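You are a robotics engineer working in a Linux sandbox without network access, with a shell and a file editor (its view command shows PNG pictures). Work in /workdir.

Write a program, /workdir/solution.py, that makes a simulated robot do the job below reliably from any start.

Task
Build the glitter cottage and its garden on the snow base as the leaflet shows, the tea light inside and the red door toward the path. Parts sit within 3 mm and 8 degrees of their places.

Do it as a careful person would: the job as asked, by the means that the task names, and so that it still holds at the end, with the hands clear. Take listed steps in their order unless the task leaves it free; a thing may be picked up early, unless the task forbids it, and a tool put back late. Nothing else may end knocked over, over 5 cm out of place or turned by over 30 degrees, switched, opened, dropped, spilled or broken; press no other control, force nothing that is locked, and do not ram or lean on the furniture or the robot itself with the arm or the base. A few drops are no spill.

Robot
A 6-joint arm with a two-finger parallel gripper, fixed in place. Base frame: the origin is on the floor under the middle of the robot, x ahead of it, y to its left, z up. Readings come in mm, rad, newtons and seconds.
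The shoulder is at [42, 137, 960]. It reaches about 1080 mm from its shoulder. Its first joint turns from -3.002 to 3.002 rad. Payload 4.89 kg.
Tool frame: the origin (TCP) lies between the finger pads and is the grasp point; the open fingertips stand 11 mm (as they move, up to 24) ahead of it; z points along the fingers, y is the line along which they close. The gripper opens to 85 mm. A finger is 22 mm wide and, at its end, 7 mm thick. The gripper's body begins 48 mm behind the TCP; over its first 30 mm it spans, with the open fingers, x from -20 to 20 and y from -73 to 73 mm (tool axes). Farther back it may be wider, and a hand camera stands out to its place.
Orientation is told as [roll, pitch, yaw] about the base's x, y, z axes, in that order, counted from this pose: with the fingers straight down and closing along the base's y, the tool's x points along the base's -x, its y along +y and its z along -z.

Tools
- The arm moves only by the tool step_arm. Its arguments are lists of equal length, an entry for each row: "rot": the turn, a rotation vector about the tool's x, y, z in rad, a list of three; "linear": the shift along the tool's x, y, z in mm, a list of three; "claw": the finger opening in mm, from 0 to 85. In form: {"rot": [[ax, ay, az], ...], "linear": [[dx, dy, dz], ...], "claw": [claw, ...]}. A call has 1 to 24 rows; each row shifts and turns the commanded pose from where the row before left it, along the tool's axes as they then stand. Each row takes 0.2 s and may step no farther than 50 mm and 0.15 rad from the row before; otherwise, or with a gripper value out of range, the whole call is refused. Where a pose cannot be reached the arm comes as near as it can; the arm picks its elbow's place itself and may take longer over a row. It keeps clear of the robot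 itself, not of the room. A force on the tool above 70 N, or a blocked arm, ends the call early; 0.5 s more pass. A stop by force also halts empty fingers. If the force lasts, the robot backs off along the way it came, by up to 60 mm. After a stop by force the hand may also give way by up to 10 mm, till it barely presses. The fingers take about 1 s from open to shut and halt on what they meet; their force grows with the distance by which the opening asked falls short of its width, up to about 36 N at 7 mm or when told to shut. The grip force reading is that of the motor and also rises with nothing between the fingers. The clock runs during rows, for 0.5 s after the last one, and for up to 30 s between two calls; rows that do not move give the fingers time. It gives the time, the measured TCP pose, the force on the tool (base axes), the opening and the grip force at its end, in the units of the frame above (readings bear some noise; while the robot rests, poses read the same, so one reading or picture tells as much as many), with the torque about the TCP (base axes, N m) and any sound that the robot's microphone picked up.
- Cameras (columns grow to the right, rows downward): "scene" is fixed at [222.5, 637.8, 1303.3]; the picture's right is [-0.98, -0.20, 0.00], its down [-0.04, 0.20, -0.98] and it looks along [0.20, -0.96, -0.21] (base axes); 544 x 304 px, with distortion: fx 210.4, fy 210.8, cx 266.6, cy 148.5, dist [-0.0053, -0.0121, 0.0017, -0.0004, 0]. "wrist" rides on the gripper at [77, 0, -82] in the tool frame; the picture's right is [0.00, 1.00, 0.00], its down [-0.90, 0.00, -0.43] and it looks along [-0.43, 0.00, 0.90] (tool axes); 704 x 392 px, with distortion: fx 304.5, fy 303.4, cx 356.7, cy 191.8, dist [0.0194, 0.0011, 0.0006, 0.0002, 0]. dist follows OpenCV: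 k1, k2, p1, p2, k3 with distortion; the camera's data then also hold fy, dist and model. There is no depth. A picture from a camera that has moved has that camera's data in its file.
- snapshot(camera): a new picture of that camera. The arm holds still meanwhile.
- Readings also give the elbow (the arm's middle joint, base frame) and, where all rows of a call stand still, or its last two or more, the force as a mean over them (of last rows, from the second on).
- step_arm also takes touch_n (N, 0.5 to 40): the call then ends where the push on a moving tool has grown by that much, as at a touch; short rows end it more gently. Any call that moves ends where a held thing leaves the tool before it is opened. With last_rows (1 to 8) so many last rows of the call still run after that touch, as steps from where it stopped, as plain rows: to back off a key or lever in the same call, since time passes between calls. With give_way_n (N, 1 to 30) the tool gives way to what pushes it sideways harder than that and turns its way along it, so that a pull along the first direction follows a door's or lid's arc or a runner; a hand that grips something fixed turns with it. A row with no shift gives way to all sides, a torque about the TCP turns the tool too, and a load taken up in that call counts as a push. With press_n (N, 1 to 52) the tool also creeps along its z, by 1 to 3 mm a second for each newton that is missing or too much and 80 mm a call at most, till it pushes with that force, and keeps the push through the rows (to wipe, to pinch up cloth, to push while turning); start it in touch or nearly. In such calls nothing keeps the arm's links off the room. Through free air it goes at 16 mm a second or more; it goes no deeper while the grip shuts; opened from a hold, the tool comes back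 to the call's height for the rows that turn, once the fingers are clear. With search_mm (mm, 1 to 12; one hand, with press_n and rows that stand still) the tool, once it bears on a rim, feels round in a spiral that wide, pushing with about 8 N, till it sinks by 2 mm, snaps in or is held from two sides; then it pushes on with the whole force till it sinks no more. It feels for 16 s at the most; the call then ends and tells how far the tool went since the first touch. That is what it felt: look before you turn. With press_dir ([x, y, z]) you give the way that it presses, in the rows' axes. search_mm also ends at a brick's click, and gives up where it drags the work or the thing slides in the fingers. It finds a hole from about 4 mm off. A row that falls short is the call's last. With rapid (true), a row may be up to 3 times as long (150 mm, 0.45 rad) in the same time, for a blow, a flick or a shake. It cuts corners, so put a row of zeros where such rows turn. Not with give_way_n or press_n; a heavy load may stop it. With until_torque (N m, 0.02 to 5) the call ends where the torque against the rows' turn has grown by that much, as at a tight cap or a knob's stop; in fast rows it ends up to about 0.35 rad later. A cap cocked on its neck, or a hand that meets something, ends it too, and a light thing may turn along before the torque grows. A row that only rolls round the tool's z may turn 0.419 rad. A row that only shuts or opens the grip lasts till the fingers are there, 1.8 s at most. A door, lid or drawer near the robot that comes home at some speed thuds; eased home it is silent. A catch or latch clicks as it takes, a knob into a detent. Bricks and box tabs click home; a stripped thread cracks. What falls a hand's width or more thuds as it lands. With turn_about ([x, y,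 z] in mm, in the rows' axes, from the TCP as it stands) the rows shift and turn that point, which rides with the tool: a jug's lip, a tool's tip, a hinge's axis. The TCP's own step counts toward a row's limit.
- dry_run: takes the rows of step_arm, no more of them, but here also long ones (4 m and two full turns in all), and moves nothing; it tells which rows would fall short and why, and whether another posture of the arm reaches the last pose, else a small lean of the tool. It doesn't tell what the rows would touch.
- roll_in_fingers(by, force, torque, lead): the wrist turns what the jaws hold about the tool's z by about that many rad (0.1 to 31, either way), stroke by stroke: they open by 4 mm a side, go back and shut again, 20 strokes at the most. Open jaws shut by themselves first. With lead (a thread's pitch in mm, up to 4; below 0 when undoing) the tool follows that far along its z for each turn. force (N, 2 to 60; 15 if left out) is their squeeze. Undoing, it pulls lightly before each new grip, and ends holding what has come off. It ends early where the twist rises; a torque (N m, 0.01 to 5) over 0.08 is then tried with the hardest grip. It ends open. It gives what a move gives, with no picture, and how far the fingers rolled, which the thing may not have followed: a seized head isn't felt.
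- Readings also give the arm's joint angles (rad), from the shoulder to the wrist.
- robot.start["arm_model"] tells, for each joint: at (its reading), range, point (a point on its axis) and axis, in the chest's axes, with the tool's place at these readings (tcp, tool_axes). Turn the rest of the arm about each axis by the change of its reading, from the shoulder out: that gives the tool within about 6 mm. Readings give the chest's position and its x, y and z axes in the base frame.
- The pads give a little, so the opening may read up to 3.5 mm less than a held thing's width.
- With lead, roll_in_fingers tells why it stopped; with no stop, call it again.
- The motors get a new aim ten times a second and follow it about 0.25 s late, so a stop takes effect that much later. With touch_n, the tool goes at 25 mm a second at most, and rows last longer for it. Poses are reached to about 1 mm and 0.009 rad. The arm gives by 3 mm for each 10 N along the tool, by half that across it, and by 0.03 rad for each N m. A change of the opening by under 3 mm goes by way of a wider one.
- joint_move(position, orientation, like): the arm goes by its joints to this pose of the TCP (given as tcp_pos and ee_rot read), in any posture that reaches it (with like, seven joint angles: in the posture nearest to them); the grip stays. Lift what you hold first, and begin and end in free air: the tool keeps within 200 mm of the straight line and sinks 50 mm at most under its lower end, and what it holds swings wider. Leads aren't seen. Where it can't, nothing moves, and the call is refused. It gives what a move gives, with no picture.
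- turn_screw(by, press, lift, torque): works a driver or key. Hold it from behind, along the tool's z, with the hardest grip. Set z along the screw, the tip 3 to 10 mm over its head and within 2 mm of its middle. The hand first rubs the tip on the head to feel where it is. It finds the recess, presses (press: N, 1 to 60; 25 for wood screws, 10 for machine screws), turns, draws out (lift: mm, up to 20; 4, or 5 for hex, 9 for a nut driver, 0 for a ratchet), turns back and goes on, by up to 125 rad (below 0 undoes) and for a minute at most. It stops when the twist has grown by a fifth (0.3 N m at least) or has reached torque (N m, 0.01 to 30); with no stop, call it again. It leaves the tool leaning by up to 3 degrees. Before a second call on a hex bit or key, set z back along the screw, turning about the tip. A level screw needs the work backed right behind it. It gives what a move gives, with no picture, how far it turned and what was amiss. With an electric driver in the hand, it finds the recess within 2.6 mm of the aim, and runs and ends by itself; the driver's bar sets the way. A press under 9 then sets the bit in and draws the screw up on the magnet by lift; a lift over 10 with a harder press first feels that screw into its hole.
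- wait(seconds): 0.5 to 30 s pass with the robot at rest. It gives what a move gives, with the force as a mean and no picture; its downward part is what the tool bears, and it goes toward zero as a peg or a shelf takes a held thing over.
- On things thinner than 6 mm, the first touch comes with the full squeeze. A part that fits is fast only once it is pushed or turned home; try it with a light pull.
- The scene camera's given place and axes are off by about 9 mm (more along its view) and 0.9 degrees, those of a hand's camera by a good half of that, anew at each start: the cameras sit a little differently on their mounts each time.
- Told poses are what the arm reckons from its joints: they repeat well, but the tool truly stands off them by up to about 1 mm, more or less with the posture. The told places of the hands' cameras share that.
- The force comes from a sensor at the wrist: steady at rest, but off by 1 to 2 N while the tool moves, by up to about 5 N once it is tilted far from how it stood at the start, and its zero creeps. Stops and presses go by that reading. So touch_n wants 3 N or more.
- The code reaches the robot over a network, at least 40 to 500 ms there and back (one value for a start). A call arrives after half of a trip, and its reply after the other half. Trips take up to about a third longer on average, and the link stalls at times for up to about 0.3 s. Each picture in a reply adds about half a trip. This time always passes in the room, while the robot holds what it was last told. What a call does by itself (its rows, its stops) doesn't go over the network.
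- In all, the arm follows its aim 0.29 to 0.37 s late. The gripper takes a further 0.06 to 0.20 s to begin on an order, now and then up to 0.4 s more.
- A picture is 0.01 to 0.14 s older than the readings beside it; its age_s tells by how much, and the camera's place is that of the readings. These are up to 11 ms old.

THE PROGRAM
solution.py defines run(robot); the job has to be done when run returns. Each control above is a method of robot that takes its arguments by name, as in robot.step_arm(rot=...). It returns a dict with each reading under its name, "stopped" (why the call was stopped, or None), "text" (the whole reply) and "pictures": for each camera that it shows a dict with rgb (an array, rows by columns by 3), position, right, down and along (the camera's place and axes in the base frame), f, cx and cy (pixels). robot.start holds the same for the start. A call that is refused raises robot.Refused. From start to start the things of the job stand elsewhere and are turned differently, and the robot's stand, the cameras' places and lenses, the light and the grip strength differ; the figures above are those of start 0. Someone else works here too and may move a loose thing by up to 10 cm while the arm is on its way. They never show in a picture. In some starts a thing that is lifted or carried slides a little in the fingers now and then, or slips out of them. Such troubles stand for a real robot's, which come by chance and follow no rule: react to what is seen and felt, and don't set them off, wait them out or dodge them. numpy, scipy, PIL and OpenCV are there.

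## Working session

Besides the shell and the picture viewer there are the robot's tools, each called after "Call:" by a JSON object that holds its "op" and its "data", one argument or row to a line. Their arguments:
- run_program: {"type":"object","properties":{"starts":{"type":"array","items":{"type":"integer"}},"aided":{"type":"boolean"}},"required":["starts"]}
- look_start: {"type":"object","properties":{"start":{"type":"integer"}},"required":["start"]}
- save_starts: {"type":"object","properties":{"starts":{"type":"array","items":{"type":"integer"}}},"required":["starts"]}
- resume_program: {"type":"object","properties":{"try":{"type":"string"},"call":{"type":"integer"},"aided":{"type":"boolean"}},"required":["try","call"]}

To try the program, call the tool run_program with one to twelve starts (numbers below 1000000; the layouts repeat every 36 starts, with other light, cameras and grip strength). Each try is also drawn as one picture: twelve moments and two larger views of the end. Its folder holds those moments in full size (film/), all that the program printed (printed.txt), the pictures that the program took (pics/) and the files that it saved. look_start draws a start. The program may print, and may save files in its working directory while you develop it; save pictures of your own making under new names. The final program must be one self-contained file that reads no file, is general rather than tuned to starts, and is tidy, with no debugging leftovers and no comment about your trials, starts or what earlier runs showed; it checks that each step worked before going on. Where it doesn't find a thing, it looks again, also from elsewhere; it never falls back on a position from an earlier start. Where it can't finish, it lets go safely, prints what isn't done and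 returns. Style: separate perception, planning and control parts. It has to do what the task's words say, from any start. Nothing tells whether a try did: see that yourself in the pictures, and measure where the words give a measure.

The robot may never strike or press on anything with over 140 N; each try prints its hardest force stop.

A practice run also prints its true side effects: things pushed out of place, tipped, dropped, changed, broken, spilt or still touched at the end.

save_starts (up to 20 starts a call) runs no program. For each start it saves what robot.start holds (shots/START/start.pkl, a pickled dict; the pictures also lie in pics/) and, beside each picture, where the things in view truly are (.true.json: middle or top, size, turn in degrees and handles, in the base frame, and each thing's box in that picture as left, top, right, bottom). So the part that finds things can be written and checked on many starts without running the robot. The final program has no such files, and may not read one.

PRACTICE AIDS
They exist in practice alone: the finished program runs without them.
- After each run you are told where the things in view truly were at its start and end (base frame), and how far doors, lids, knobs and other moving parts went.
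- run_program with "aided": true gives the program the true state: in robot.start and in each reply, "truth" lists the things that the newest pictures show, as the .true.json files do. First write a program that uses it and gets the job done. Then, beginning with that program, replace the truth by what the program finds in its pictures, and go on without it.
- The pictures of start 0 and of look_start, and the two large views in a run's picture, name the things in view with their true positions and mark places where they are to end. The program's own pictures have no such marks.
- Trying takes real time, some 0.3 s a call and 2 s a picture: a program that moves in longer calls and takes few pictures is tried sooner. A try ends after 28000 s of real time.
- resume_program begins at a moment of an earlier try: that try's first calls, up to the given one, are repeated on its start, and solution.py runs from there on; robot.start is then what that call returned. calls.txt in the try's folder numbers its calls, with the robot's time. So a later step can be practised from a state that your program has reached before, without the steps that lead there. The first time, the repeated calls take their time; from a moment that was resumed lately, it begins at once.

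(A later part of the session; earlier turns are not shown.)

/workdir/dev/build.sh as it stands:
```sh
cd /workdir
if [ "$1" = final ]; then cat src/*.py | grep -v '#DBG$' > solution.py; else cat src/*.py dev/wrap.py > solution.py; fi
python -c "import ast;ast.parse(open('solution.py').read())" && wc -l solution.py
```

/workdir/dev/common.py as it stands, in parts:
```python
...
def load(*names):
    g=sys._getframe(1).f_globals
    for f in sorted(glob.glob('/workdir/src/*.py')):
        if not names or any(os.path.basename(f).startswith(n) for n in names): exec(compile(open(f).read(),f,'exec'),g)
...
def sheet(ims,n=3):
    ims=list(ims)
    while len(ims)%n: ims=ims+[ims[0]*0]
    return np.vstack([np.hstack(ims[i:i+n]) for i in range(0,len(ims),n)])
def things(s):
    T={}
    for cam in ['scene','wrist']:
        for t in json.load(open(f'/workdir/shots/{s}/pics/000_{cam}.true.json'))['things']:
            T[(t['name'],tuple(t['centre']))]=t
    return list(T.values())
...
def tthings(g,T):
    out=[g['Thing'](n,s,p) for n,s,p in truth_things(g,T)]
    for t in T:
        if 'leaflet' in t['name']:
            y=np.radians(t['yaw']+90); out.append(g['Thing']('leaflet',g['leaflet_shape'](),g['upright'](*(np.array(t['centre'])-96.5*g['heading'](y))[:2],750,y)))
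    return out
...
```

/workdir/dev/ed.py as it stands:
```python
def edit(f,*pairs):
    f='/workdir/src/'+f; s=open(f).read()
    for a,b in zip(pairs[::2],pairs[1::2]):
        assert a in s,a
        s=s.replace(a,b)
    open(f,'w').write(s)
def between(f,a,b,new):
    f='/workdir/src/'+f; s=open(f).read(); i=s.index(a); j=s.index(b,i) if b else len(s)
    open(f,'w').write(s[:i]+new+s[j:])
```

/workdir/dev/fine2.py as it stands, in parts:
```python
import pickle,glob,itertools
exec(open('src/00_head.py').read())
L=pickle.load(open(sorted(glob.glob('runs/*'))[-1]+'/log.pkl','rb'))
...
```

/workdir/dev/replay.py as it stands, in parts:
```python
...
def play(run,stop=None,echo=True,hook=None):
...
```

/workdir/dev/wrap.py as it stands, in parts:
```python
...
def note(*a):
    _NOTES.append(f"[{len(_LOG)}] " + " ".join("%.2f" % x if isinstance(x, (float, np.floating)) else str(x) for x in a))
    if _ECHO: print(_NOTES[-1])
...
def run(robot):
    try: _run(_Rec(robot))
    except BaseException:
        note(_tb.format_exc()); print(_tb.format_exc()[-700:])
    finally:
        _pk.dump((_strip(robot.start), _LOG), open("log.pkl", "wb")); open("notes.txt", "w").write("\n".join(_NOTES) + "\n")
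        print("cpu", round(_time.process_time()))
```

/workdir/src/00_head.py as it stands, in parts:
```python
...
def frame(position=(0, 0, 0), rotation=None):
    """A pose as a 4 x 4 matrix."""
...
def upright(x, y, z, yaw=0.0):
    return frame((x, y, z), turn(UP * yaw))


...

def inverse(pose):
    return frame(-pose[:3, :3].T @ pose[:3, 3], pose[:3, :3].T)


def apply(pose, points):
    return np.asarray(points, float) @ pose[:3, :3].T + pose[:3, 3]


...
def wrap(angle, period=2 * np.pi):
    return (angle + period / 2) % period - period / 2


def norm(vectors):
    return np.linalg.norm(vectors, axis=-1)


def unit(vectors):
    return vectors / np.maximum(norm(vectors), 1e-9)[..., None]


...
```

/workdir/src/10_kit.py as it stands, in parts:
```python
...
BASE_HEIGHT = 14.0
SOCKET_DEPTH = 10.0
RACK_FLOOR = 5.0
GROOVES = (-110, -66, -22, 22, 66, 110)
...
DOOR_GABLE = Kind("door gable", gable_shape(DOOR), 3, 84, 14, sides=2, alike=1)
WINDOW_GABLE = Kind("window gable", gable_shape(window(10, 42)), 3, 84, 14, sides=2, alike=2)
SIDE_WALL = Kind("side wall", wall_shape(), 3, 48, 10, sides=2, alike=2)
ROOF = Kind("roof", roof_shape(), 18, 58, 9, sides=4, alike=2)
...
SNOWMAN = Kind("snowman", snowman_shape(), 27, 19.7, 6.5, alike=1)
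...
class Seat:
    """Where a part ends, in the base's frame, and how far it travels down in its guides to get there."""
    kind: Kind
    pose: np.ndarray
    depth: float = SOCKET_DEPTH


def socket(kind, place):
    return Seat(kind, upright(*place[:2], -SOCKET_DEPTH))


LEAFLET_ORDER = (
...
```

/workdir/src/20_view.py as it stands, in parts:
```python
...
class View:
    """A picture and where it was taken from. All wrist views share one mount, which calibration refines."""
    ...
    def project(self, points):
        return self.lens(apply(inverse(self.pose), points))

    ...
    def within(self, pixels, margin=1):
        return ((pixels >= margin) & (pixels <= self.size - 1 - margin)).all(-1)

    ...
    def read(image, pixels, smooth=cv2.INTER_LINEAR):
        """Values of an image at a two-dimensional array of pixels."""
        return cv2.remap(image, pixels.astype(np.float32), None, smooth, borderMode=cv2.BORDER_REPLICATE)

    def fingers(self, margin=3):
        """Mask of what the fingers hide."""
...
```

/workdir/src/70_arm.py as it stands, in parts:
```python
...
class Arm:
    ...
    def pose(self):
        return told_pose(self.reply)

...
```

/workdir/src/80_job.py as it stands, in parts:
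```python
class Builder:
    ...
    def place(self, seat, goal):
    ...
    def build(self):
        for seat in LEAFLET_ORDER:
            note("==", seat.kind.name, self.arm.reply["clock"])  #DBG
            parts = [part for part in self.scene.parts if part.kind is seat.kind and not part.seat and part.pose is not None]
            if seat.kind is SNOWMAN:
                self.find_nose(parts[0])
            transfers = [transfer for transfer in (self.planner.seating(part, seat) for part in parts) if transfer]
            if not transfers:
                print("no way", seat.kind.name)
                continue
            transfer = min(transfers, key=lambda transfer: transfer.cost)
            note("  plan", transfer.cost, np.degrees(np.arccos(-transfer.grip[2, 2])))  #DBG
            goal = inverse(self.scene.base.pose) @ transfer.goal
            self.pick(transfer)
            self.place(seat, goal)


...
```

```bash
cd /workdir && cat runs/012_start3/notes.txt | tail -n +22
```

```text
[30]   loose lantern [ 539.51 -420.18] 0.95 0.32 478.90
[30] == tea light 71.80
[30]   plan 0.66 0.00
[32]   refit tea light (-0.15 -0.08 -0.31 | 0 0 0) 0.98 80.29
[33]    settled 0 [ 0.53 -0.02]
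[35]   refit tea light (-0.07 0.09 0.27 | 1 -1 0) 0.96 191.75
[36]   gripped 35.60 27.90 [-0.57 -0.14  0.27] (0.28 0.75 0.67 | 1 -0 0)
[37]   held (0.13 0.05 -0.06 | -2 0 0) 0.95 87.05
[38]   lifted 35.60 [-0.7 -0.4 -0.7]
[39]   held (0.01 0.01 -0.05 | 1 3 0) 0.89 87.08
[41]   base (-0.16 0.25 -0.00 | 3 1 0) 0.98 456.14
[41]   held (-0.03 0.00 -0.00 | 3 5 0) 0.88 87.08
[43]   base (-0.02 -0.01 0.16 | -0 -2 0) 0.97 426.14
[43]   held (0.00 0.02 0.03 | 2 -1 0) 0.87 87.07
[45]    settled 2 [ 0.17 -0.06]
[46]   base (-0.04 -0.07 0.06 | -2 1 0) 0.97 426.16
[46]   held (-0.01 -0.01 0.03 | -0 -1 -0) 0.86 87.05
[46]   hover (0.23 -0.19 12.92 | -2 -2 -0)
[48]   entry 6.72 [-0.28 -0.59 -0.14] [0.08, -0.04, 0.02]
[49]   down 2.82 None [-0.63  0.56  4.63] 10.04
[52]   base (0.07 -0.11 -0.27 | 0 -0 -0) 0.98 501.48
[52]   seated (0.06 -0.08 2.96 | 5 3 0) 0.88 61.28
[52] == window gable 114.80
[52]   plan 0.77 0.00
[54]   refit window gable (0.19 -0.61 -0.21 | -3 0 -3) 0.94 112.07
[56]    settled 1 [-0.02 -0.24]
[58]   refit window gable (0.08 0.87 -0.15 | 8 -1 8) 0.87 204.97
[59]   gripped 3.10 30.50 [0.34 0.38 0.09] (-0.19 0.19 -0.17 | -3 6 0)
[60]   held (-0.13 -0.09 -0.00 | 5 -0 1) 0.93 82.95
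[61]   lifted 3.10 [-0.2  0.  -1.1]
[62]   held (0.01 0.01 -0.01 | 1 -1 -1) 0.98 82.78
[64]   base (0.11 -0.09 0.10 | 0 -1 -1) 1.00 451.66
[64]   held (-0.05 0.03 -0.02 | -0 1 -1) 0.99 82.85
[66]   base (-0.07 0.17 -0.09 | -0 -0 0) 0.98 465.56
[66]   held (0.02 0.19 -0.01 | -2 1 -7) 0.89 82.92
[69]    settled 3 [ 0.11 -0.04]
[70]   base (0.09 -0.07 0.14 | 0 -0 0) 0.99 456.64
[70]   held (-0.04 -0.01 -0.02 | -0 1 0) 0.84 82.31
[70]   hover (-0.09 0.21 13.09 | 3 2 8)
[72]   entry 7.99 [0.33 0.18 0.73] [-0.04, 0.05, 0.0]
[73]   down -0.31 None [-0.05  0.4   3.45] 70.19
[76]   base (0.01 -0.17 -0.12 | -0 1 0) 0.99 452.73
[76]   seated (-0.17 0.07 0.24 | 3 0 2) 0.97 95.70
[76] == door gable 155.60
[76]   plan 0.75 0.00
[78]   refit door gable (0.36 -1.19 -0.04 | 3 -1 4) 0.83 132.03
[79]    settled 0 [-0.35 -0.47]
[81]   refit door gable (0.14 0.06 0.08 | 1 -1 1) 0.90 291.48
[82]   gripped 2.80 30.70 [ 0.09 -0.08  0.23] (-0.12 -0.01 0.62 | -5 -4 -1)
[83]   held (0.01 -0.09 -0.01 | 4 -3 5) 0.98 89.15
[84]   lifted 2.80 [ 0.   0.1 -0.4]
[85]   held (0.02 0.23 0.01 | -4 2 -8) 0.95 90.33
[87]   base (-0.17 0.35 0.10 | 1 1 -0) 0.99 382.33
[87]   held (-0.04 -0.01 -0.06 | 0 1 0) 0.92 90.45
[89]   base (0.27 -0.23 -0.02 | -0 -1 0) 0.98 356.68
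[89]   held (0.02 -0.06 0.03 | 1 5 3) 0.84 91.45
[95]    settled 6 [0.02 0.33]
[96]   base (-0.08 -0.10 0.06 | -1 -0 0) 0.99 339.14
[96]   held (-0.04 -0.03 0.02 | -0 2 1) 0.87 91.62
[96]   hover (-0.39 0.12 13.26 | 2 9 -2)
[98]   entry 7.26 [0.09 0.18 0.43] [-0.07, 0.03, 0.02]
[99]   down -0.14 None [0.02 0.33 2.8 ] 69.17
[102]   base (-0.01 0.18 -0.11 | -1 1 -0) 0.97 353.36
[102]   seated (-0.03 -1.20 0.27 | -5 -4 -31) 0.61 88.52
[102] == side wall 196.60
[102]   plan 1.40 0.00
[104]   refit side wall (0.07 -2.82 0.01 | -8 0 -3) 0.87 111.81
[106]    settled 1 [ 0.01 -0.78]
[108]   refit side wall (0.19 0.05 -0.04 | -2 1 1) 0.82 240.09
[109]   gripped 2.80 30.70 [ 0.11  0.42 -0.06] (-0.55 0.25 -0.43 | -0 -0 -3)
[110]   held (-0.18 -0.10 0.05 | 0 -2 1) 0.98 64.55
[111]   lifted 2.80 [-0.3 -0.4 -0.6]
[112]   held (0.07 0.14 -0.05 | -0 2 -1) 1.00 66.96
[114]   base (-0.08 -0.12 0.13 | 2 -2 1) 0.93 343.66
[114]   held (0.04 0.03 -0.05 | -0 1 -1) 0.99 67.03
[116]   base (0.13 0.11 -0.14 | -0 0 0) 0.92 317.64
[116]   held (0.05 -0.01 -0.08 | -0 0 -0) 0.85 64.10
[117]    settled 1 [-0.15  0.02]
[118]   base (0.02 0.03 0.01 | -0 0 -0) 0.93 317.67
[118]   held (0.05 -0.01 -0.03 | 0 -0 0) 0.87 63.28
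[118]   hover (0.13 -0.02 42.08 | -1 -3 -2)
[120]   entry 37.08 [-0.46 -0.69 -0.14] [0.01, -0.08, 0.0]
[122]   down 0.08 None [-1.35 -0.08  4.32] 38.29
[125]   base (0.05 -0.32 -0.18 | -1 0 -1) 0.94 341.94
[125]   seated (0.22 -0.14 0.21 | -2 0 -2) 0.99 73.50
[125] == side wall 239.40
[125]   plan 1.35 0.00
[127] gone side wall -0.11 1027.96
[127]   refit side wall (-0.06 -1.99 -0.06 | 28 1 -3) 0.75 113.02
[128]    settled 0 [ 0.37 -0.09]
[130]   refit side wall (0.08 -0.00 0.30 | -0 0 1) 0.82 255.56
[131]   gripped 2.80 30.70 [0.29 0.48 0.  ] (-0.20 -0.49 0.11 | 1 -3 -4)
[132]   held (-0.18 -0.03 -0.02 | 0 0 0) 0.98 65.33
[133]   lifted 2.80 [-0.3  0.9 -0.6]
[134]   held (0.07 0.05 -0.02 | -0 0 -1) 0.89 68.56
[136]   base (-0.24 0.37 0.14 | 0 0 -0) 0.91 355.35
[136]   held (0.12 0.04 -0.09 | -2 3 -0) 0.94 68.67
[138]   base (-0.10 -0.53 -0.06 | -2 -0 -0) 0.93 301.42
[138]   held (-0.04 0.02 -0.10 | 0 2 -1) 0.94 67.87
[141]    settled 3 [0.13 0.04]
[142]   base (0.01 -0.04 0.08 | -0 0 -0) 0.91 305.62
[142]   held (0.06 0.00 -0.05 | 0 1 -0) 0.91 65.06
[142]   hover (-0.18 -0.02 41.41 | -3 8 2)
[144]   entry 36.41 [-0.39 -0.02  0.14] [-0.05, -0.08, 0.0]
[146]   down 0.21 None [-0.12 -0.02  3.97] 37.20
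[149]   base (0.09 0.29 0.16 | 2 -0 0) 0.91 350.06
[149]   seated (-0.14 -0.20 0.06 | -2 1 -1) 1.00 74.87
[149] == roof 284.30
[149]   plan 0.83 0.00
[151]   refit roof (0.34 0.18 -0.19 | -4 0 2) 0.80 190.63
[153]    settled 1 [0.05 0.13]
[155]   refit roof (-0.09 0.13 0.05 | -1 -0 -1) 0.80 394.08
[156]   gripped 18.00 31.00 [-0.54  0.35  0.19] (0.02 -0.40 -0.36 | -2 -6 -1)
[157]   held (0.04 0.03 -0.07 | 3 -1 2) 0.78 161.68
[158]   lifted 18.00 [-0.1  0.4 -0.7]
[159]   held (0.02 0.01 -0.04 | -0 -0 0) 0.81 161.68
[161]   base (0.10 -0.01 0.15 | 0 -1 -1) 0.97 214.64
[161]   held (-0.04 -0.00 -0.02 | -0 1 -2) 0.88 161.69
[163]   base (-0.03 0.19 -0.16 | 0 0 0) 0.97 267.81
[163]   held (-0.01 -0.02 -0.01 | -0 0 0) 0.82 161.69
[164]    settled 1 [ 0.41 -0.21]
[165]   base (0.01 -0.05 0.07 | 0 0 0) 0.97 267.87
[165]   held (0.01 0.01 -0.02 | 0 0 0) 0.81 161.69
[165]   hover (-0.21 -0.47 2.77 | -5 -1 -1)
[167]   entry -0.13 [ 0.01 -0.3   5.08] [0.05, 0.04, 0.0]
[170]   base (-0.15 0.04 -0.06 | -0 0 -0) 0.97 287.75
[170]   seated (-0.22 -0.49 -0.37 | 1 0 -1) 0.65 196.12
[170] == green tree 316.20
[170]   plan 2.28 0.00
[172]   refit green tree (0.11 -0.19 0.28 | 0 -0 -0) 0.73 56.32
[173]    settled 0 [-0.38  0.27]
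[175]   refit green tree (-0.14 0.28 0.16 | 1 0 -0) 0.77 141.04
[176]   gripped 26.00 30.70 [-0.17  0.28  0.1 ] (0.26 -0.68 0.04 | 0 -5 0)
[177]   held (0.10 -0.07 -0.03 | -5 1 0) 0.76 59.14
[178]   lifted 26.00 [ 0.1  0.2 -0.3]
[179]   held (-0.00 0.05 -0.04 | -1 1 0) 0.79 59.15
[181]   base (0.18 0.01 -0.11 | -0 0 0) 0.97 258.07
[181]   held (0.04 -0.01 0.01 | -1 2 0) 0.75 59.15
[183]   base (-0.15 -0.06 0.25 | 0 -0 0) 0.97 227.21
[183]   held (-0.02 0.03 -0.03 | 0 0 -0) 0.61 59.15
[188]    settled 5 [ 0.   -0.07]
[189]   base (-0.09 0.08 0.15 | 1 -1 0) 0.96 227.12
[189]   held (0.01 -0.02 -0.03 | -1 0 0) 0.66 59.16
[189]   hover (-0.04 -0.12 13.42 | 2 -2 -0)
[191]   entry 6.53 [-0.11 -0.05  0.43] [0.03, -0.01, 0.02]
[192]    !! stopped in row 8: the force on the tool changed by as much as was asked; the commanded pose now lies on the row's line, as far along as the tool got None
[192]   down 3.13 stopped in row 8: the force on the tool changed by as much as was asked; the commanded pose now lies on the row's line, as far along as the tool got [0.29 0.32 0.81] 12.92
[195]   base (-0.20 0.15 -0.02 | -1 -2 1) 0.99 172.12
[195]   seated (0.00 0.00 0.00 | -0 0 -0) 0.00 0.00
[195] == green tree 359.30
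[195] == cream tree 359.30
[195] == lantern 359.30
[195]   plan 1.58 10.00
[198]   refit lantern (-0.30 0.04 0.06 | -1 -0 0) 0.97 59.65
[199]    settled 0 [-0.2   0.41]
[201]   refit lantern (-0.16 0.13 0.30 | -1 -0 0) 0.98 141.78
[202]   gripped 13.60 32.10 [-0.53 -0.34 -0.06] (0.03 0.04 -0.02 | -3 2 -0)
[203]   held (0.04 0.03 -0.14 | 8 0 -0) 0.98 67.40
[204]   lifted 13.60 [-0.5 -0.6 -0.1]
[205]   held (0.02 0.03 -0.04 | 1 -1 -0) 0.96 67.41
[208]   base (0.29 -0.67 0.15 | -3 1 -3) 0.98 287.91
[208]   held (0.00 0.06 -0.00 | 1 -0 -0) 0.82 67.41
[210]   base (-0.55 -0.40 0.29 | -2 0 -1) 0.97 255.29
[210]   held (-0.00 0.07 -0.03 | 2 -1 -0) 0.81 67.39
[217]    settled 7 [-0.06 -0.06]
[218]   base (-0.03 -0.42 0.09 | 0 -0 -0) 0.87 86.00
[218]   held (0.01 -0.07 -0.02 | -1 -0 0) 0.75 67.38
[218]   hover (0.97 1.31 11.14 | -7 -3 0)
[220]   entry 7.96 [-0.34 -0.53  0.7 ] [0.04, -0.08, 0.0]
[221]    !! stopped in row 9: the force on the tool changed by as much as was asked; the commanded pose now lies on the row's line, as far along as the tool got None
[221]   down 1.56 stopped in row 9: the force on the tool changed by as much as was asked; the commanded pose now lies on the row's line, as far along as the tool got [ 0.31 -0.03  1.11] 44.59
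[224]   base (1.94 -0.21 0.07 | -0 0 -1) 0.89 44.00
[224]   seated (0.00 0.00 0.00 | -0 -0 0) 0.00 1.85
[224] == snowman 407.50
[226]   refit snowman (-0.02 0.21 -0.24 | -0 -1 0) 0.81 79.88
[226] nose -87.00 0.53
[229]   refit snowman (0.06 -0.27 0.20 | -0 -0 0) 0.83 166.33
[229] nose -174.00 0.62
[232]   refit snowman (-0.07 -0.02 -0.09 | 1 0 -0) 0.86 249.55
[232] nose -171.00 2.63
[232] == fence 431.40
[232] == fence 431.40
[241] base [np.float64(0.99), np.float64(0.7)] [ 713.37 -150.77  764.51]
[241] leaflet [ 811.44 -159.84  755.29] (np.float64(0.6760290330852508), np.float64(72120.96982254331))
[241] rack [np.float64(0.88)]
[241]   loose snowman [ 553.85 -105.62] 0.73 0.42 1135.46
[241]   loose snowman [ 816.95 -544.92] 0.04 -0.28 1211.49
[241]   loose snowman [ 795.26 -544.64] 0.03 -0.29 1253.85
[241]   loose snowman [ 682.43 -544.25] 0.02 -0.33 1227.86
[241]   loose cream tree [ 713.65 -471.04] 0.70 0.65 1254.86
[241]   loose cream tree [ 705.56 -458.52] 0.38 0.10 1264.04
[241]   loose cream tree [ 826.62 -547.32] 0.07 0.22 1026.30
[241]   loose cream tree [ 785.37 -544.94] 0.06 0.20 1149.69
[241]   loose green tree [ 794.25 -448.59] 0.88 0.55 902.45
```

View /workdir/runs/012_start3/film.png

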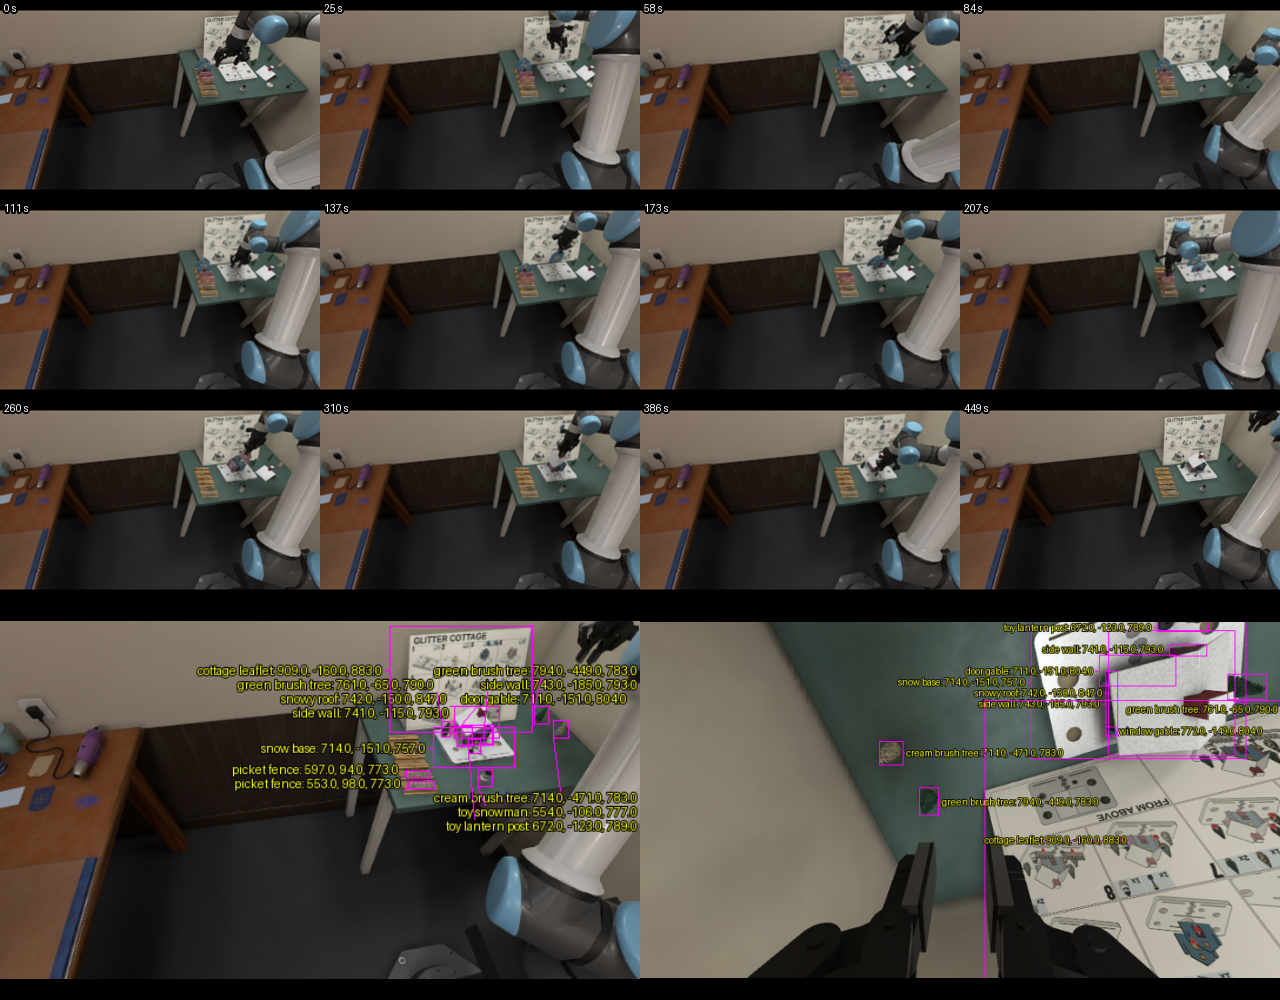

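```bash
cd /workdir && python - <<'E'
import sys; sys.path.insert(0,'dev')
from replay import *
from common import *
g=play('012',224,echo=False)
P=g['CELL'].scene.base.pose
print(P[:3,:3]@P[:3,:3].T)
E
```

```text
no way green tree
no way cream tree
[[ 0.97  0.01 -0.  ]
 [ 0.01  0.53  0.  ]
 [-0.    0.    0.85]]
```

```bash
cd /workdir && python - <<'E'
import sys; sys.path.insert(0,'dev')
from ed import *
edit('00_head.py','''def inverse(pose):
    return frame(-pose[:3, :3].T @ pose[:3, 3], pose[:3, :3].T)
''','''def inverse(pose):
    return np.linalg.inv(pose)
''')
edit('10_kit.py','SOCKET_DEPTH = 10.0\n','HOLE_DEPTH = 7.0\nSLOT_DEPTH = 10.0\n',
'''    depth: float = SOCKET_DEPTH


def socket(kind, place):
    return Seat(kind, upright(*place[:2], -SOCKET_DEPTH))
''','''    depth: float


def socket(kind, place):
    depth = SLOT_DEPTH if kind.flat else HOLE_DEPTH
    return Seat(kind, upright(*place[:2], -depth), depth)
''')
E
sh dev/build.sh
```

```text
1712 solution.py
```

Call:
{"op": "run_program", "data": {
  "starts": [3],
  "aided": true
}}

```text
start 3: the program ran to its end; ended at 650 s after 355 calls; force stops 0; side effects: none; picture: runs/013_start3/film.png
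truly, at the start (base frame, mm): snow base middle [714.0, -151.0, 757.0], turned -88.0 degrees; door gable middle [728.0, 80.0, 805.0], turned -96.0 degrees; window gable middle [776.0, 76.0, 805.0], turned -96.0 degrees; side wall middle [644.0, 89.0, 784.0], turned -96.0 degrees; picket fence middle [555.0, 98.0, 773.0], turned -96.0 degrees; side wall middle [687.0, 84.0, 784.0], turned -96.0 degrees; picket fence middle [599.0, 93.0, 773.0], turned -96.0 degrees; snowy roof middle [666.0, -350.0, 785.0], turned -76.0 degrees; battery tea light middle [565.0, -302.0, 767.0], turned -44.0 degrees; green brush tree middle [794.0, -449.0, 783.0], turned -148.0 degrees; green brush tree middle [763.0, -298.0, 783.0], turned -90.0 degrees; cream brush tree middle [714.0, -471.0, 783.0], turned -83.0 degrees; toy snowman middle [554.0, -106.0, 777.0], turned -173.0 degrees; toy lantern post middle [539.0, -420.0, 782.0], turned -93.0 degrees; slotted drying rack middle [665.0, 87.0, 758.0], turned -96.0 degrees; cottage leaflet middle [909.0, -160.0, 883.0], turned -90.0 degrees
truly, at the end (base frame, mm): snow base middle [714.0, -151.0, 757.0], turned -88.0 degrees; door gable middle [711.0, -151.0, 804.0], turned -88.0 degrees; window gable middle [772.0, -149.0, 804.0], turned -88.0 degrees; side wall middle [743.0, -186.0, 793.0], turned -178.0 degrees; picket fence middle [647.0, -211.0, 772.0], turned -88.0 degrees; side wall middle [741.0, -115.0, 793.0], turned -178.0 degrees; picket fence middle [644.0, -95.0, 772.0], turned -88.0 degrees; snowy roof middle [742.0, -150.0, 847.0], turned -88.0 degrees; green brush tree middle [766.0, -235.0, 790.0], turned 3.0 degrees; green brush tree middle [761.0, -65.0, 790.0], turned -89.0 degrees; cream brush tree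 middle [690.0, -77.0, 790.0], turned -52.0 degrees; toy snowman middle [696.0, -232.0, 784.0], turned -90.0 degrees; toy lantern post middle [673.0, -122.0, 789.0], turned -61.0 degrees; cottage leaflet middle [909.0, -160.0, 883.0], turned -90.0 degrees
cpu 28
```

```bash
cd /workdir && grep -n -A200 "== green tree" runs/013_start3/notes.txt | cut -d- -f2- | grep -v " base (\| held (" | cut -c1-150
```

```text
153:[162] == green tree 302.00
[162]   plan 1.56 0.00
[164]   refit green tree (0.67 -0.87 0.26 | 1 1 -0) 0.72 56.24
[165]    settled 0 [-0.07 -0.27]
[167]   refit green tree (0.17 0.78 0.54 | -0 -0 -0) 0.78 142.65
[168]   gripped 26.00 30.70 [-0.67 -0.37  0.27] (-0.42 -0.01 -0.18 | 4 -3 0)
[170]   lifted 26.00 [ 0.   0.1 -0.2]
[176]    settled 1 [0.03 0.  ]
[177]   hover (-0.03 0.07 10.80 | 0 -0 -0)
[179]   entry 4.30 [ 0.21 -0.07  0.36] [-0.06, -0.03, 0.01]
[180]    !! stopped in row 7: the force on the tool changed by as much as was asked; the commanded pose now lies on the row's line, as far along as th
[180]   down 1.20 stopped in row 7: the force on the tool changed by as much as was asked; the commanded pose now lies on the row's line, as far along
[183]   seated (0.07 -0.22 2.28 | -36 -3 -0) 0.64 59.01
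175:[183] == green tree 338.30
[183]   plan 2.20 10.00
[185]   refit green tree (1.03 -0.10 0.47 | 1 0 0) 0.77 64.92
[187]    settled 1 [-0.29 -0.24]
[189]   refit green tree (-0.05 0.04 -0.31 | -0 2 0) 0.70 151.87
[190]   gripped 25.10 30.40 [-0.21 -0.37  0.23] (-0.15 -0.12 -0.05 | 2 -4 -2)
[192]   lifted 25.10 [-0.3 -0.1 -0.7]
[200]    settled 2 [ 0.08 -0.01]
[201]   hover (0.10 0.08 10.39 | 3 0 4)
[203]   entry 4.29 [ 0.37 -0.52  0.58] [-0.02, 0.04, 0.0]
[204]   down 0.39 None [-0.69 -0.31  2.96] 11.85
[207]   seated (-0.06 0.20 0.68 | 1 6 0) 0.58 66.60
[207] == cream tree 381.40
[207]   plan 2.23 10.00
[210]   refit cream tree (0.87 0.29 0.82 | 1 0 0) 0.66 64.94
[211]    settled 0 [0.04 0.  ]
[213]   refit cream tree (0.25 0.29 -0.01 | -0 0 -0) 0.64 152.03
[214]   gripped 25.70 29.40 [-0.35 -0.08  0.42] (-0.10 -0.01 -0.25 | -1 -3 1)
[216]   lifted 25.70 [-0.5 -0.3  0.2]
[226]    settled 4 [-0.15 -0.05]
[227]   hover (-0.30 0.08 9.63 | -1 7 -2)
[229]   entry 4.73 [0.02 0.16 0.41] [0.04, 0.02, 0.0]
[230]   down 0.43 None [-0.48  0.01  3.95] 12.12
[233]   seated (0.28 0.12 1.42 | -30 -19 0) 0.64 66.28
[233] == lantern 427.40
[233]   plan 1.66 10.00
[235]   refit lantern (0.63 0.16 -0.01 | -0 -0 -0) 0.97 60.60
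[236]    settled 0 [0.28 0.01]
[238]   refit lantern (-0.02 0.08 0.06 | -1 -0 0) 0.97 143.30
[239]   gripped 13.60 27.10 [-0.38 -0.59  0.58] (-0.13 -0.10 -0.17 | -4 -1 -5)
[241]   lifted 13.60 [-0.4 -0.1 -0.6]
[247]    settled 0 [-0.01 -0.1 ]
[248]   hover (-0.07 -0.11 9.87 | -0 0 -4)
[250]   entry 4.67 [-0.18  0.55  0.24] [0.01, -0.02, 0.0]
[251]   down 0.17 None [-0.79  1.23  4.14] 45.01
[254]   seated (-0.11 -0.01 -0.19 | -1 -3 -0) 0.87 52.72
[254] == snowman 463.20
[257]   refit snowman (-0.34 -0.56 -0.15 | -0 0 -0) 0.84 85.51
[257] nose 132.00 0.68
[260]   refit snowman (0.13 -0.32 0.42 | 0 1 0) 0.79 167.32
[260] nose -63.00 0.78
[263]   refit snowman (-0.06 0.20 -0.06 | 0 -1 -0) 0.80 258.37
[263] nose -171.00 1.80
[263]   plan 1.57 0.00
[265]   refit snowman (-0.45 -0.24 -0.06 | -0 -0 -0) 0.85 103.16
[266]    settled 0 [-0.25 -0.09]
[268]   refit snowman (-0.14 0.02 -0.14 | -0 0 -0) 0.85 226.79
[269]   gripped 26.40 27.80 [-0.35 -0.22  0.19] (-0.06 -0.30 -0.51 | -0 0 -4)
[271]   lifted 26.40 [-0.1  0.3 -0.1]
[282]    settled 5 [-0.12  0.01]
[283]   hover (0.16 -0.08 10.30 | 1 -2 -4)
[285]   entry 4.30 [ 0.01 -0.81  0.55] [0.04, -0.09, 0.0]
[286]   down -0.30 None [-0.18 -0.12  3.62] 13.92
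[289]   seated (0.83 0.06 0.17 | 1 -5 -0) 0.79 92.09
[289] == fence 534.30
[289]   plan 4.19 0.00
[292]   refit fence (0.14 -2.09 0.16 | -11 -0 -15) 0.93 119.27
[293]    settled 0 [0.32 0.04]
[295]   refit fence (-0.23 -0.00 0.54 | -4 1 -1) 0.81 244.54
[296]   gripped 2.80 30.30 [-0.08 -0.01  0.41] (0.08 0.05 -0.45 | -2 5 -1)
[298]   lifted 2.80 [-0.4 -0.1  0.3]
[308]    settled 5 [0.09 0.12]
[309]   hover (0.04 0.15 13.56 | 4 1 5)
[311]   entry 7.36 [-0.57 -0.26  0.84] [0.03, 0.0, -0.02]
[312]   down -0.14 None [-0.52  0.21  4.83] 15.61
[315]   seated (0.03 0.33 -0.07 | 5 5 7) 0.96 95.98
[315] == fence 581.60
[315]   plan 3.20 0.00
[317]   refit fence (-0.28 -3.45 0.24 | -6 -1 -14) 0.93 92.46
[318]    settled 0 [-0.25 -0.63]
[320]   refit fence (-0.40 -0.09 0.80 | -7 3 1) 0.90 215.87
[321]   gripped 2.80 30.70 [ 0.63 -0.32  0.61] (-0.53 0.07 -0.62 | -1 -4 1)
[323]   lifted 2.80 [0.4 0.  0.1]
[340]    settled 11 [-0.13 -0.13]
[341]   hover (-0.10 -0.32 12.93 | 3 3 1)
[343]   entry 7.64 [-0.22 -0.18 -0.22] [0.0, 0.02, -0.01]
[344]   down 0.03 None [-0.57 -0.24  2.12] 15.53
[347]   seated (-0.19 0.23 0.12 | 3 3 0) 0.92 96.12
[355] base [np.float64(0.94), np.float64(0.7)] [ 713.64 -150.95  763.47]
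[355] leaflet [ 813.66 -160.55  751.12] (np.float64(0.6699825205476136), np.float64(77182.60653880994))
[355] rack [np.float64(0.5), np.float64(0.69), np.float64(0.93), np.float64(0.47), np.float64(0.57)]
```

View /workdir/runs/013_start3/film.png

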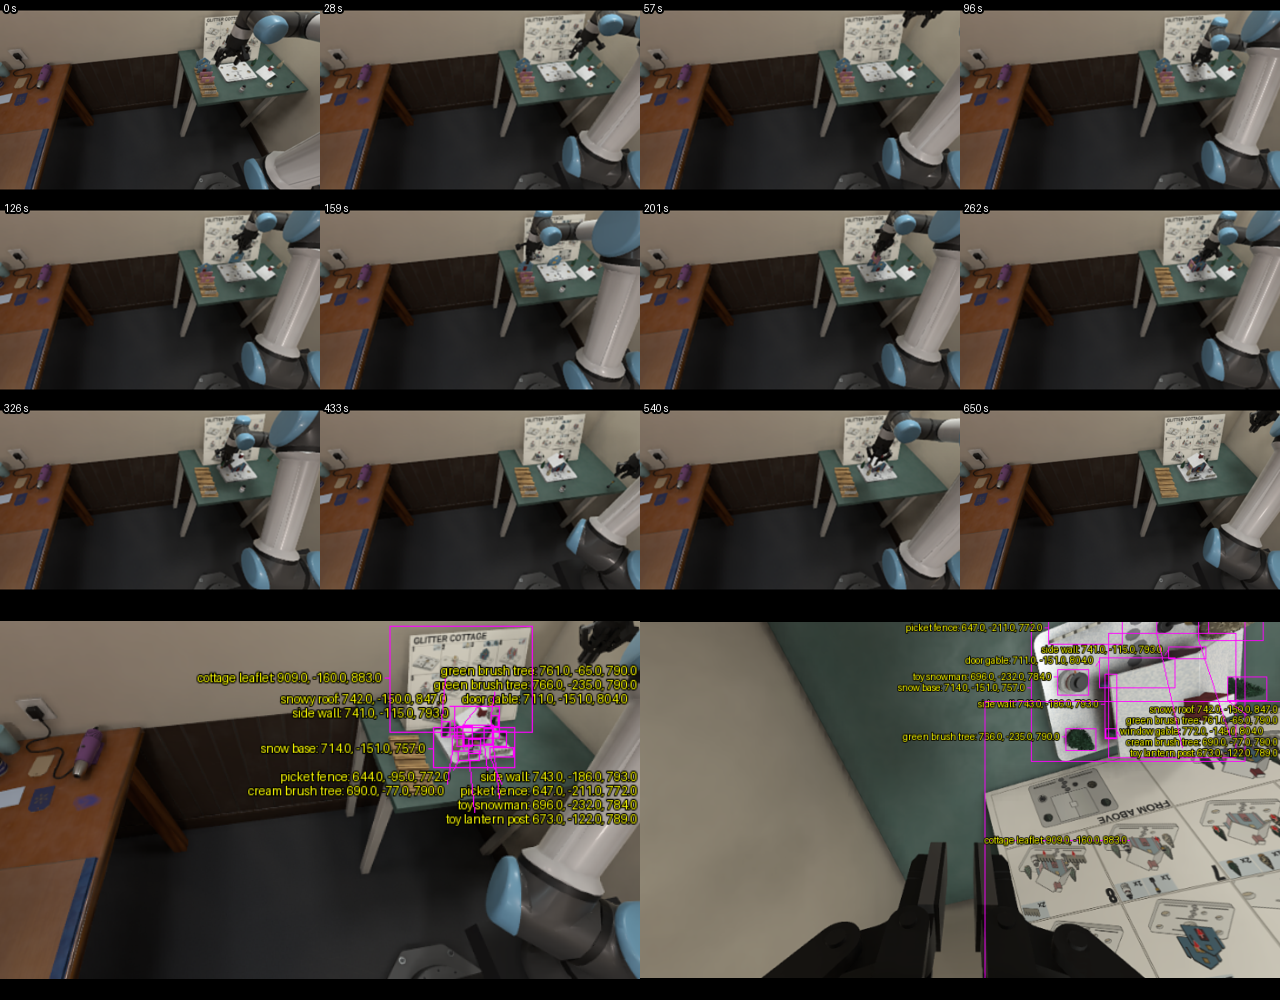

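```bash
cd /workdir && ls -la --time-style=full-iso runs/013_start3 runs/012_start3 | cut -c30-; ls -la --time-style=full-iso runs/013_start3/pics | sed -n '4,6p;$p' | cut -c30-; ls -la --time-style=full-iso solution.py; ls runs/013_start3/pics | wc -l; du -sh runs; df -h /workdir | tail -1; ls view pics | head -50
```

```text
4096 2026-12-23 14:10:11.817393501 +0000 .
4096 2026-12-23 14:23:26.233422536 +0000 ..
4906 1970-01-01 00:00:00.000000000 +0000 calls.txt
4096 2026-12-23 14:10:11.721393498 +0000 film
5252 1970-01-01 00:00:00.000000000 +0000 film.png
3189 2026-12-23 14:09:44.957392519 +0000 log.pkl
1331 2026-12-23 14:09:44.962002842 +0000 notes.txt
2288 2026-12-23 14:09:38.619662400 +0000 pics
  84 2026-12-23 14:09:44.962002842 +0000 printed.txt
1704 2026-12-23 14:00:33.584576307 +0000 solution.py



4096 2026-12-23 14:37:45.733453950 +0000 .
4096 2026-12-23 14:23:26.233422536 +0000 ..
7295 1970-01-01 00:00:00.000000000 +0000 calls.txt
4096 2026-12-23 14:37:45.681453948 +0000 film
6739 1970-01-01 00:00:00.000000000 +0000 film.png
0411 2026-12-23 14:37:21.213453054 +0000 log.pkl
6065 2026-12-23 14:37:21.217742812 +0000 notes.txt
2288 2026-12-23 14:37:16.758157067 +0000 pics
   7 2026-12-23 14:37:21.217742812 +0000 printed.txt
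1723 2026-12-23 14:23:26.240203170 +0000 solution.py
75 1970-01-01 00:00:00.000000000 +0000 000_scene.json
40 1970-01-01 00:00:00.000000000 +0000 000_scene.png
71 1970-01-01 00:00:00.000000000 +0000 000_wrist.json
78 1970-01-01 00:00:00.000000000 +0000 400_wrist.png
-rw-r--r-- 1 agent agent 81723 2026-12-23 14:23:07.238098033 +0000 solution.py
250
364M	runs
/dev/vda        252G  1.9G   80G   3% /
pics:

view:
a.png
b.png
e0.png
e1.png
e10.png
e11.png
e12.png
e13.png
e2.png
e3.png
e4.png
e5.png
e6.png
e7.png
e8.png
e9.png
s0.png
s1.png
s2.png
scene0.png
scene1.png
scene2.png
wrist0.png
wrist1.png
wrist2.png
```

```bash
cd /workdir && for d in runs/010_*; do echo $d $(stat -c %y $d/solution.py | cut -c12-19) $(stat -c %y $d/log.pkl | cut -c12-19) $(stat -c %y $d | cut -c12-19) $(wc -l < $d/calls.txt); done; nproc; python - <<'E'
import cv2,glob,numpy as np
fs=sorted(glob.glob('/workdir/runs/013_start3/pics/*_wrist.png'))
print(len(fs))
import sys; sys.path.insert(0,'dev')
from common import sheet
cv2.imwrite('view/a.png',sheet([cv2.imread(f) for f in fs[-6:]],2))
E
```

```text
runs/010_start1 13:17:19 13:17:52 13:18:01 15
runs/010_start16 13:17:18 13:17:49 13:17:58 15
runs/010_start33 13:17:18 13:17:55 13:18:03 17
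runs/010_start9 13:17:16 13:17:47 13:17:56 15
2
124
```

View /workdir/view/a.png

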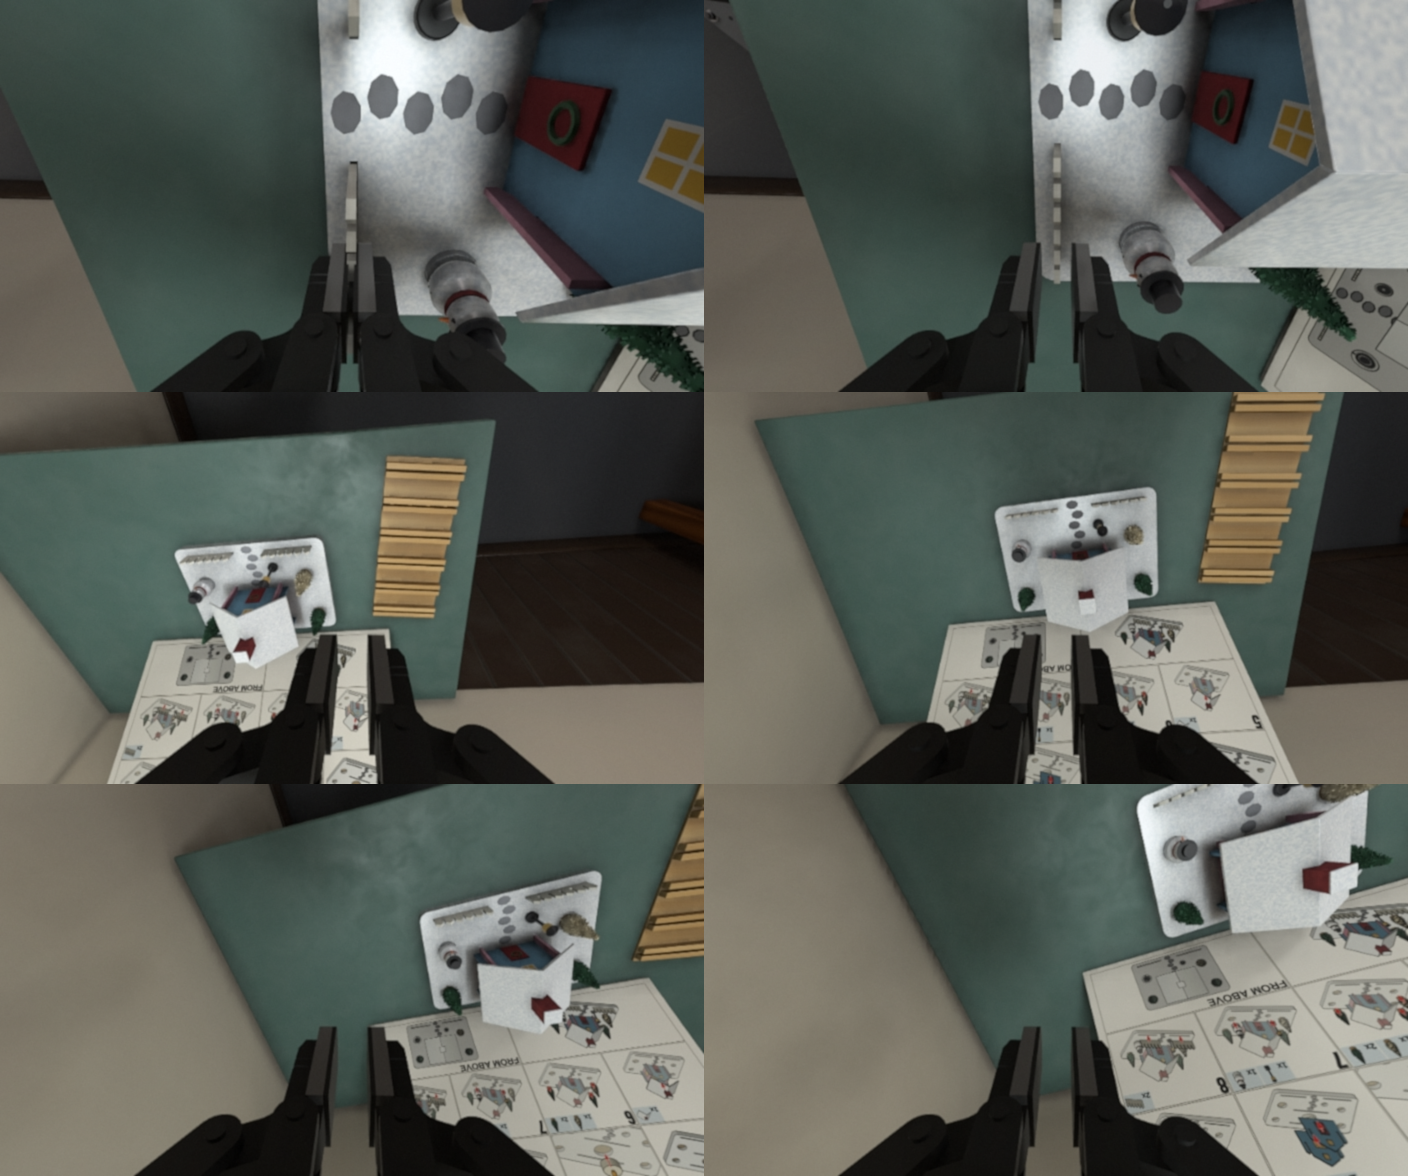

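```bash
cd /workdir && cat > dev/leaf.py <<'E'
import sys; sys.path.insert(0,'/workdir/dev')
from common import *
from replay import Replay
load('0','1','2','3')
def rect(views,L,k=2.0):
    ys,ss=np.meshgrid(np.arange(210,-210,-1/k),np.arange(1,0,-1/(325*k)))
    P=apply(L,np.stack([191*ss,ys,1.5+263.5*ss],-1)); best=np.zeros(P.shape[:2]); out=np.zeros(P.shape,'f4'); n=L[:3,:3]@unit(np.array([-263.5,0,191]))
    for v in views:
        px=v.project(P); d=v.eye-P; q=(unit(d)@n)**2/norm(d)**2*v.within(px)*(apply(inverse(v.pose),P)[...,2]>20)*(v.read(v.fingers(6).astype('u1'),px,cv2.INTER_NEAREST)==0)
        im=v.read(v.light*v.gain,px,cv2.INTER_CUBIC); m=q>best; out[m]=im[m]; best[m]=q[m]
    out/=np.percentile(out,90); return (np.clip(out*.85,0,1)**(1/2.2)*255).astype('u1')[:,:,::-1]
if __name__=='__main__':
    ims=[]
    for s in (1,9,16,33):
        log=pickle.load(open(f'/workdir/runs/010_start{s}/log.pkl','rb'))
        vs=[View(e['pic'],e['hand'],e['mount'],e['opening']) for e in log]
        L=[t for t in tthings(globals(),things(s)) if t.name=='leaflet'][0].pose
        ims.append(rect(vs,L,1.7))
    cv2.imwrite('/workdir/view/a.png',sheet(ims,2))
E
python dev/leaf.py; ls runs/00[4-9]*/pics | head -0; ls -t view | head
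```

```text
a.png
s0.png
s2.png
s1.png
b.png
e13.png
e12.png
e11.png
e10.png
e9.pngTraceback (most recent call last):
  File "/workdir/dev/leaf.py", line 17, in <module>
    L=[t for t in tthings(globals(),things(s)) if t.name=='leaflet'][0].pose
      ~~~~~~~~~~~~~~~~~~~~~~~~~~~~~~~~~~~~~~~~~~~~~~~~~~~~~~~~~~~~~~^^^
IndexError: list index out of range
```

View /workdir/view/a.png

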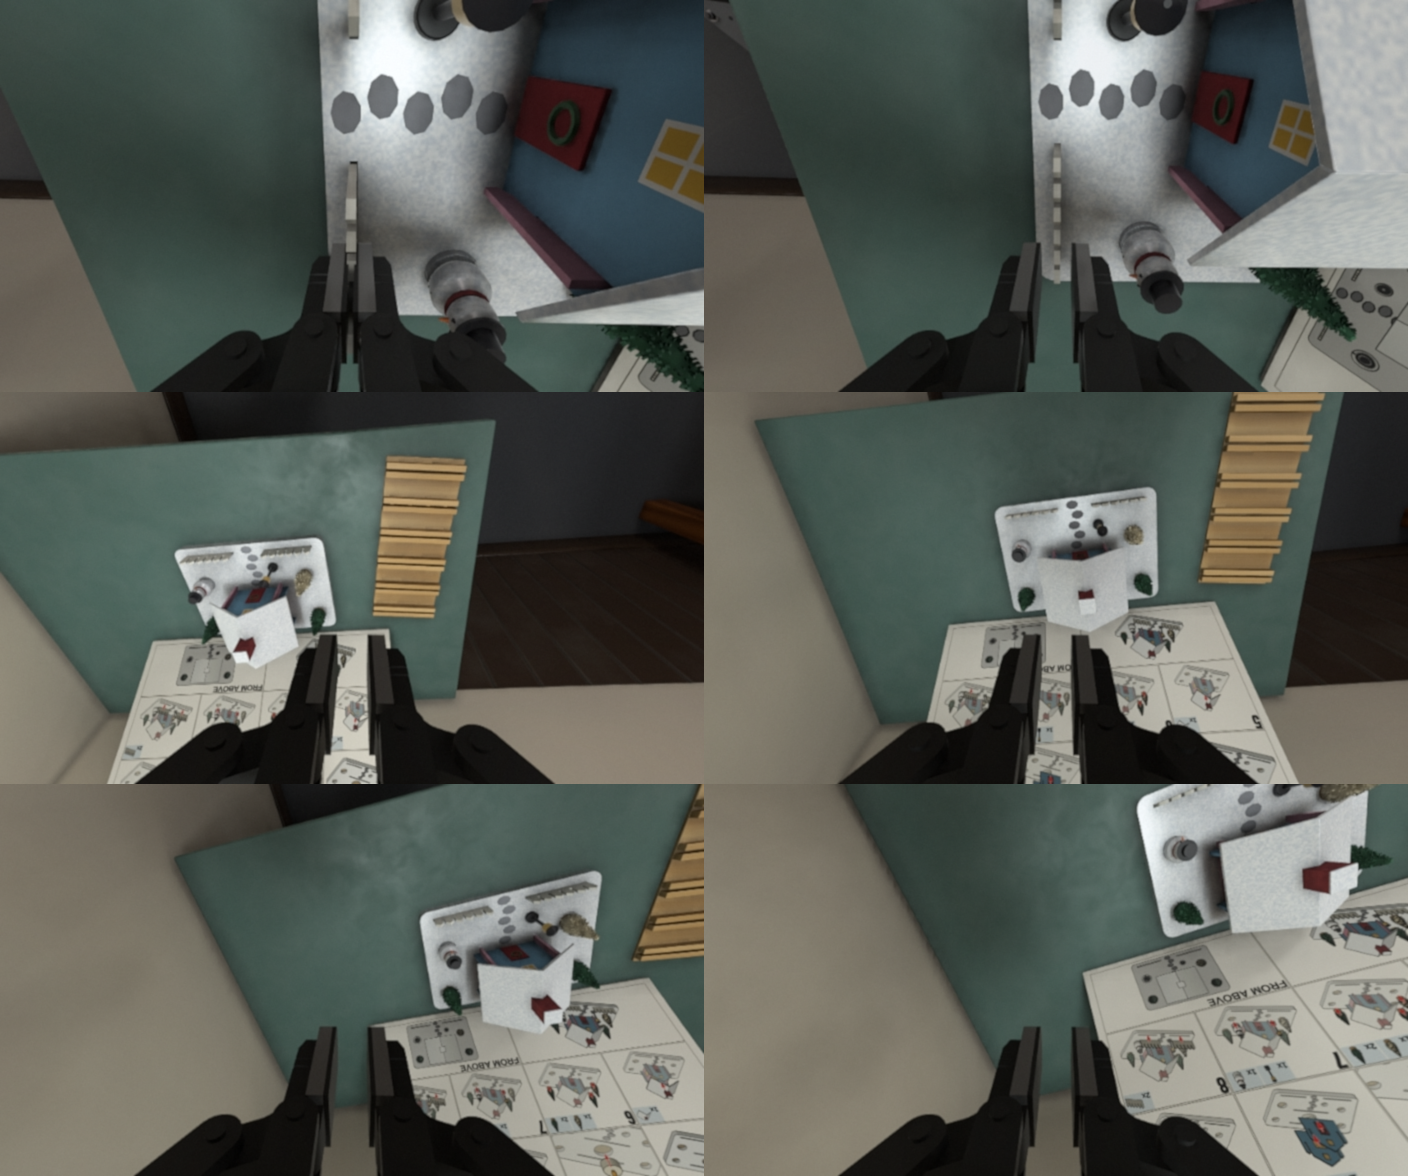

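```bash
cd /workdir && python - <<'E'
import sys; sys.path.insert(0,'dev')
from ed import *
edit('80_job.py','''            if seat.kind is SNOWMAN:
''','''            if seat.kind in (SIDE_WALL, ROOF) and sum(bool(p.seat) for p in self.scene.parts if p.kind in (DOOR_GABLE, WINDOW_GABLE, SIDE_WALL)) < (2 if seat.kind is SIDE_WALL else 4):
                continue
            if seat.kind is SNOWMAN and parts:
''','''print("no way", seat.kind.name)''','''note("no way", seat.kind.name, len(parts))''')
edit('../dev/wrap.py','print(_tb.format_exc()[-700:])','print(_tb.format_exc()[-90:])')
E
sh dev/build.sh
```

```text
1714 solution.py
```

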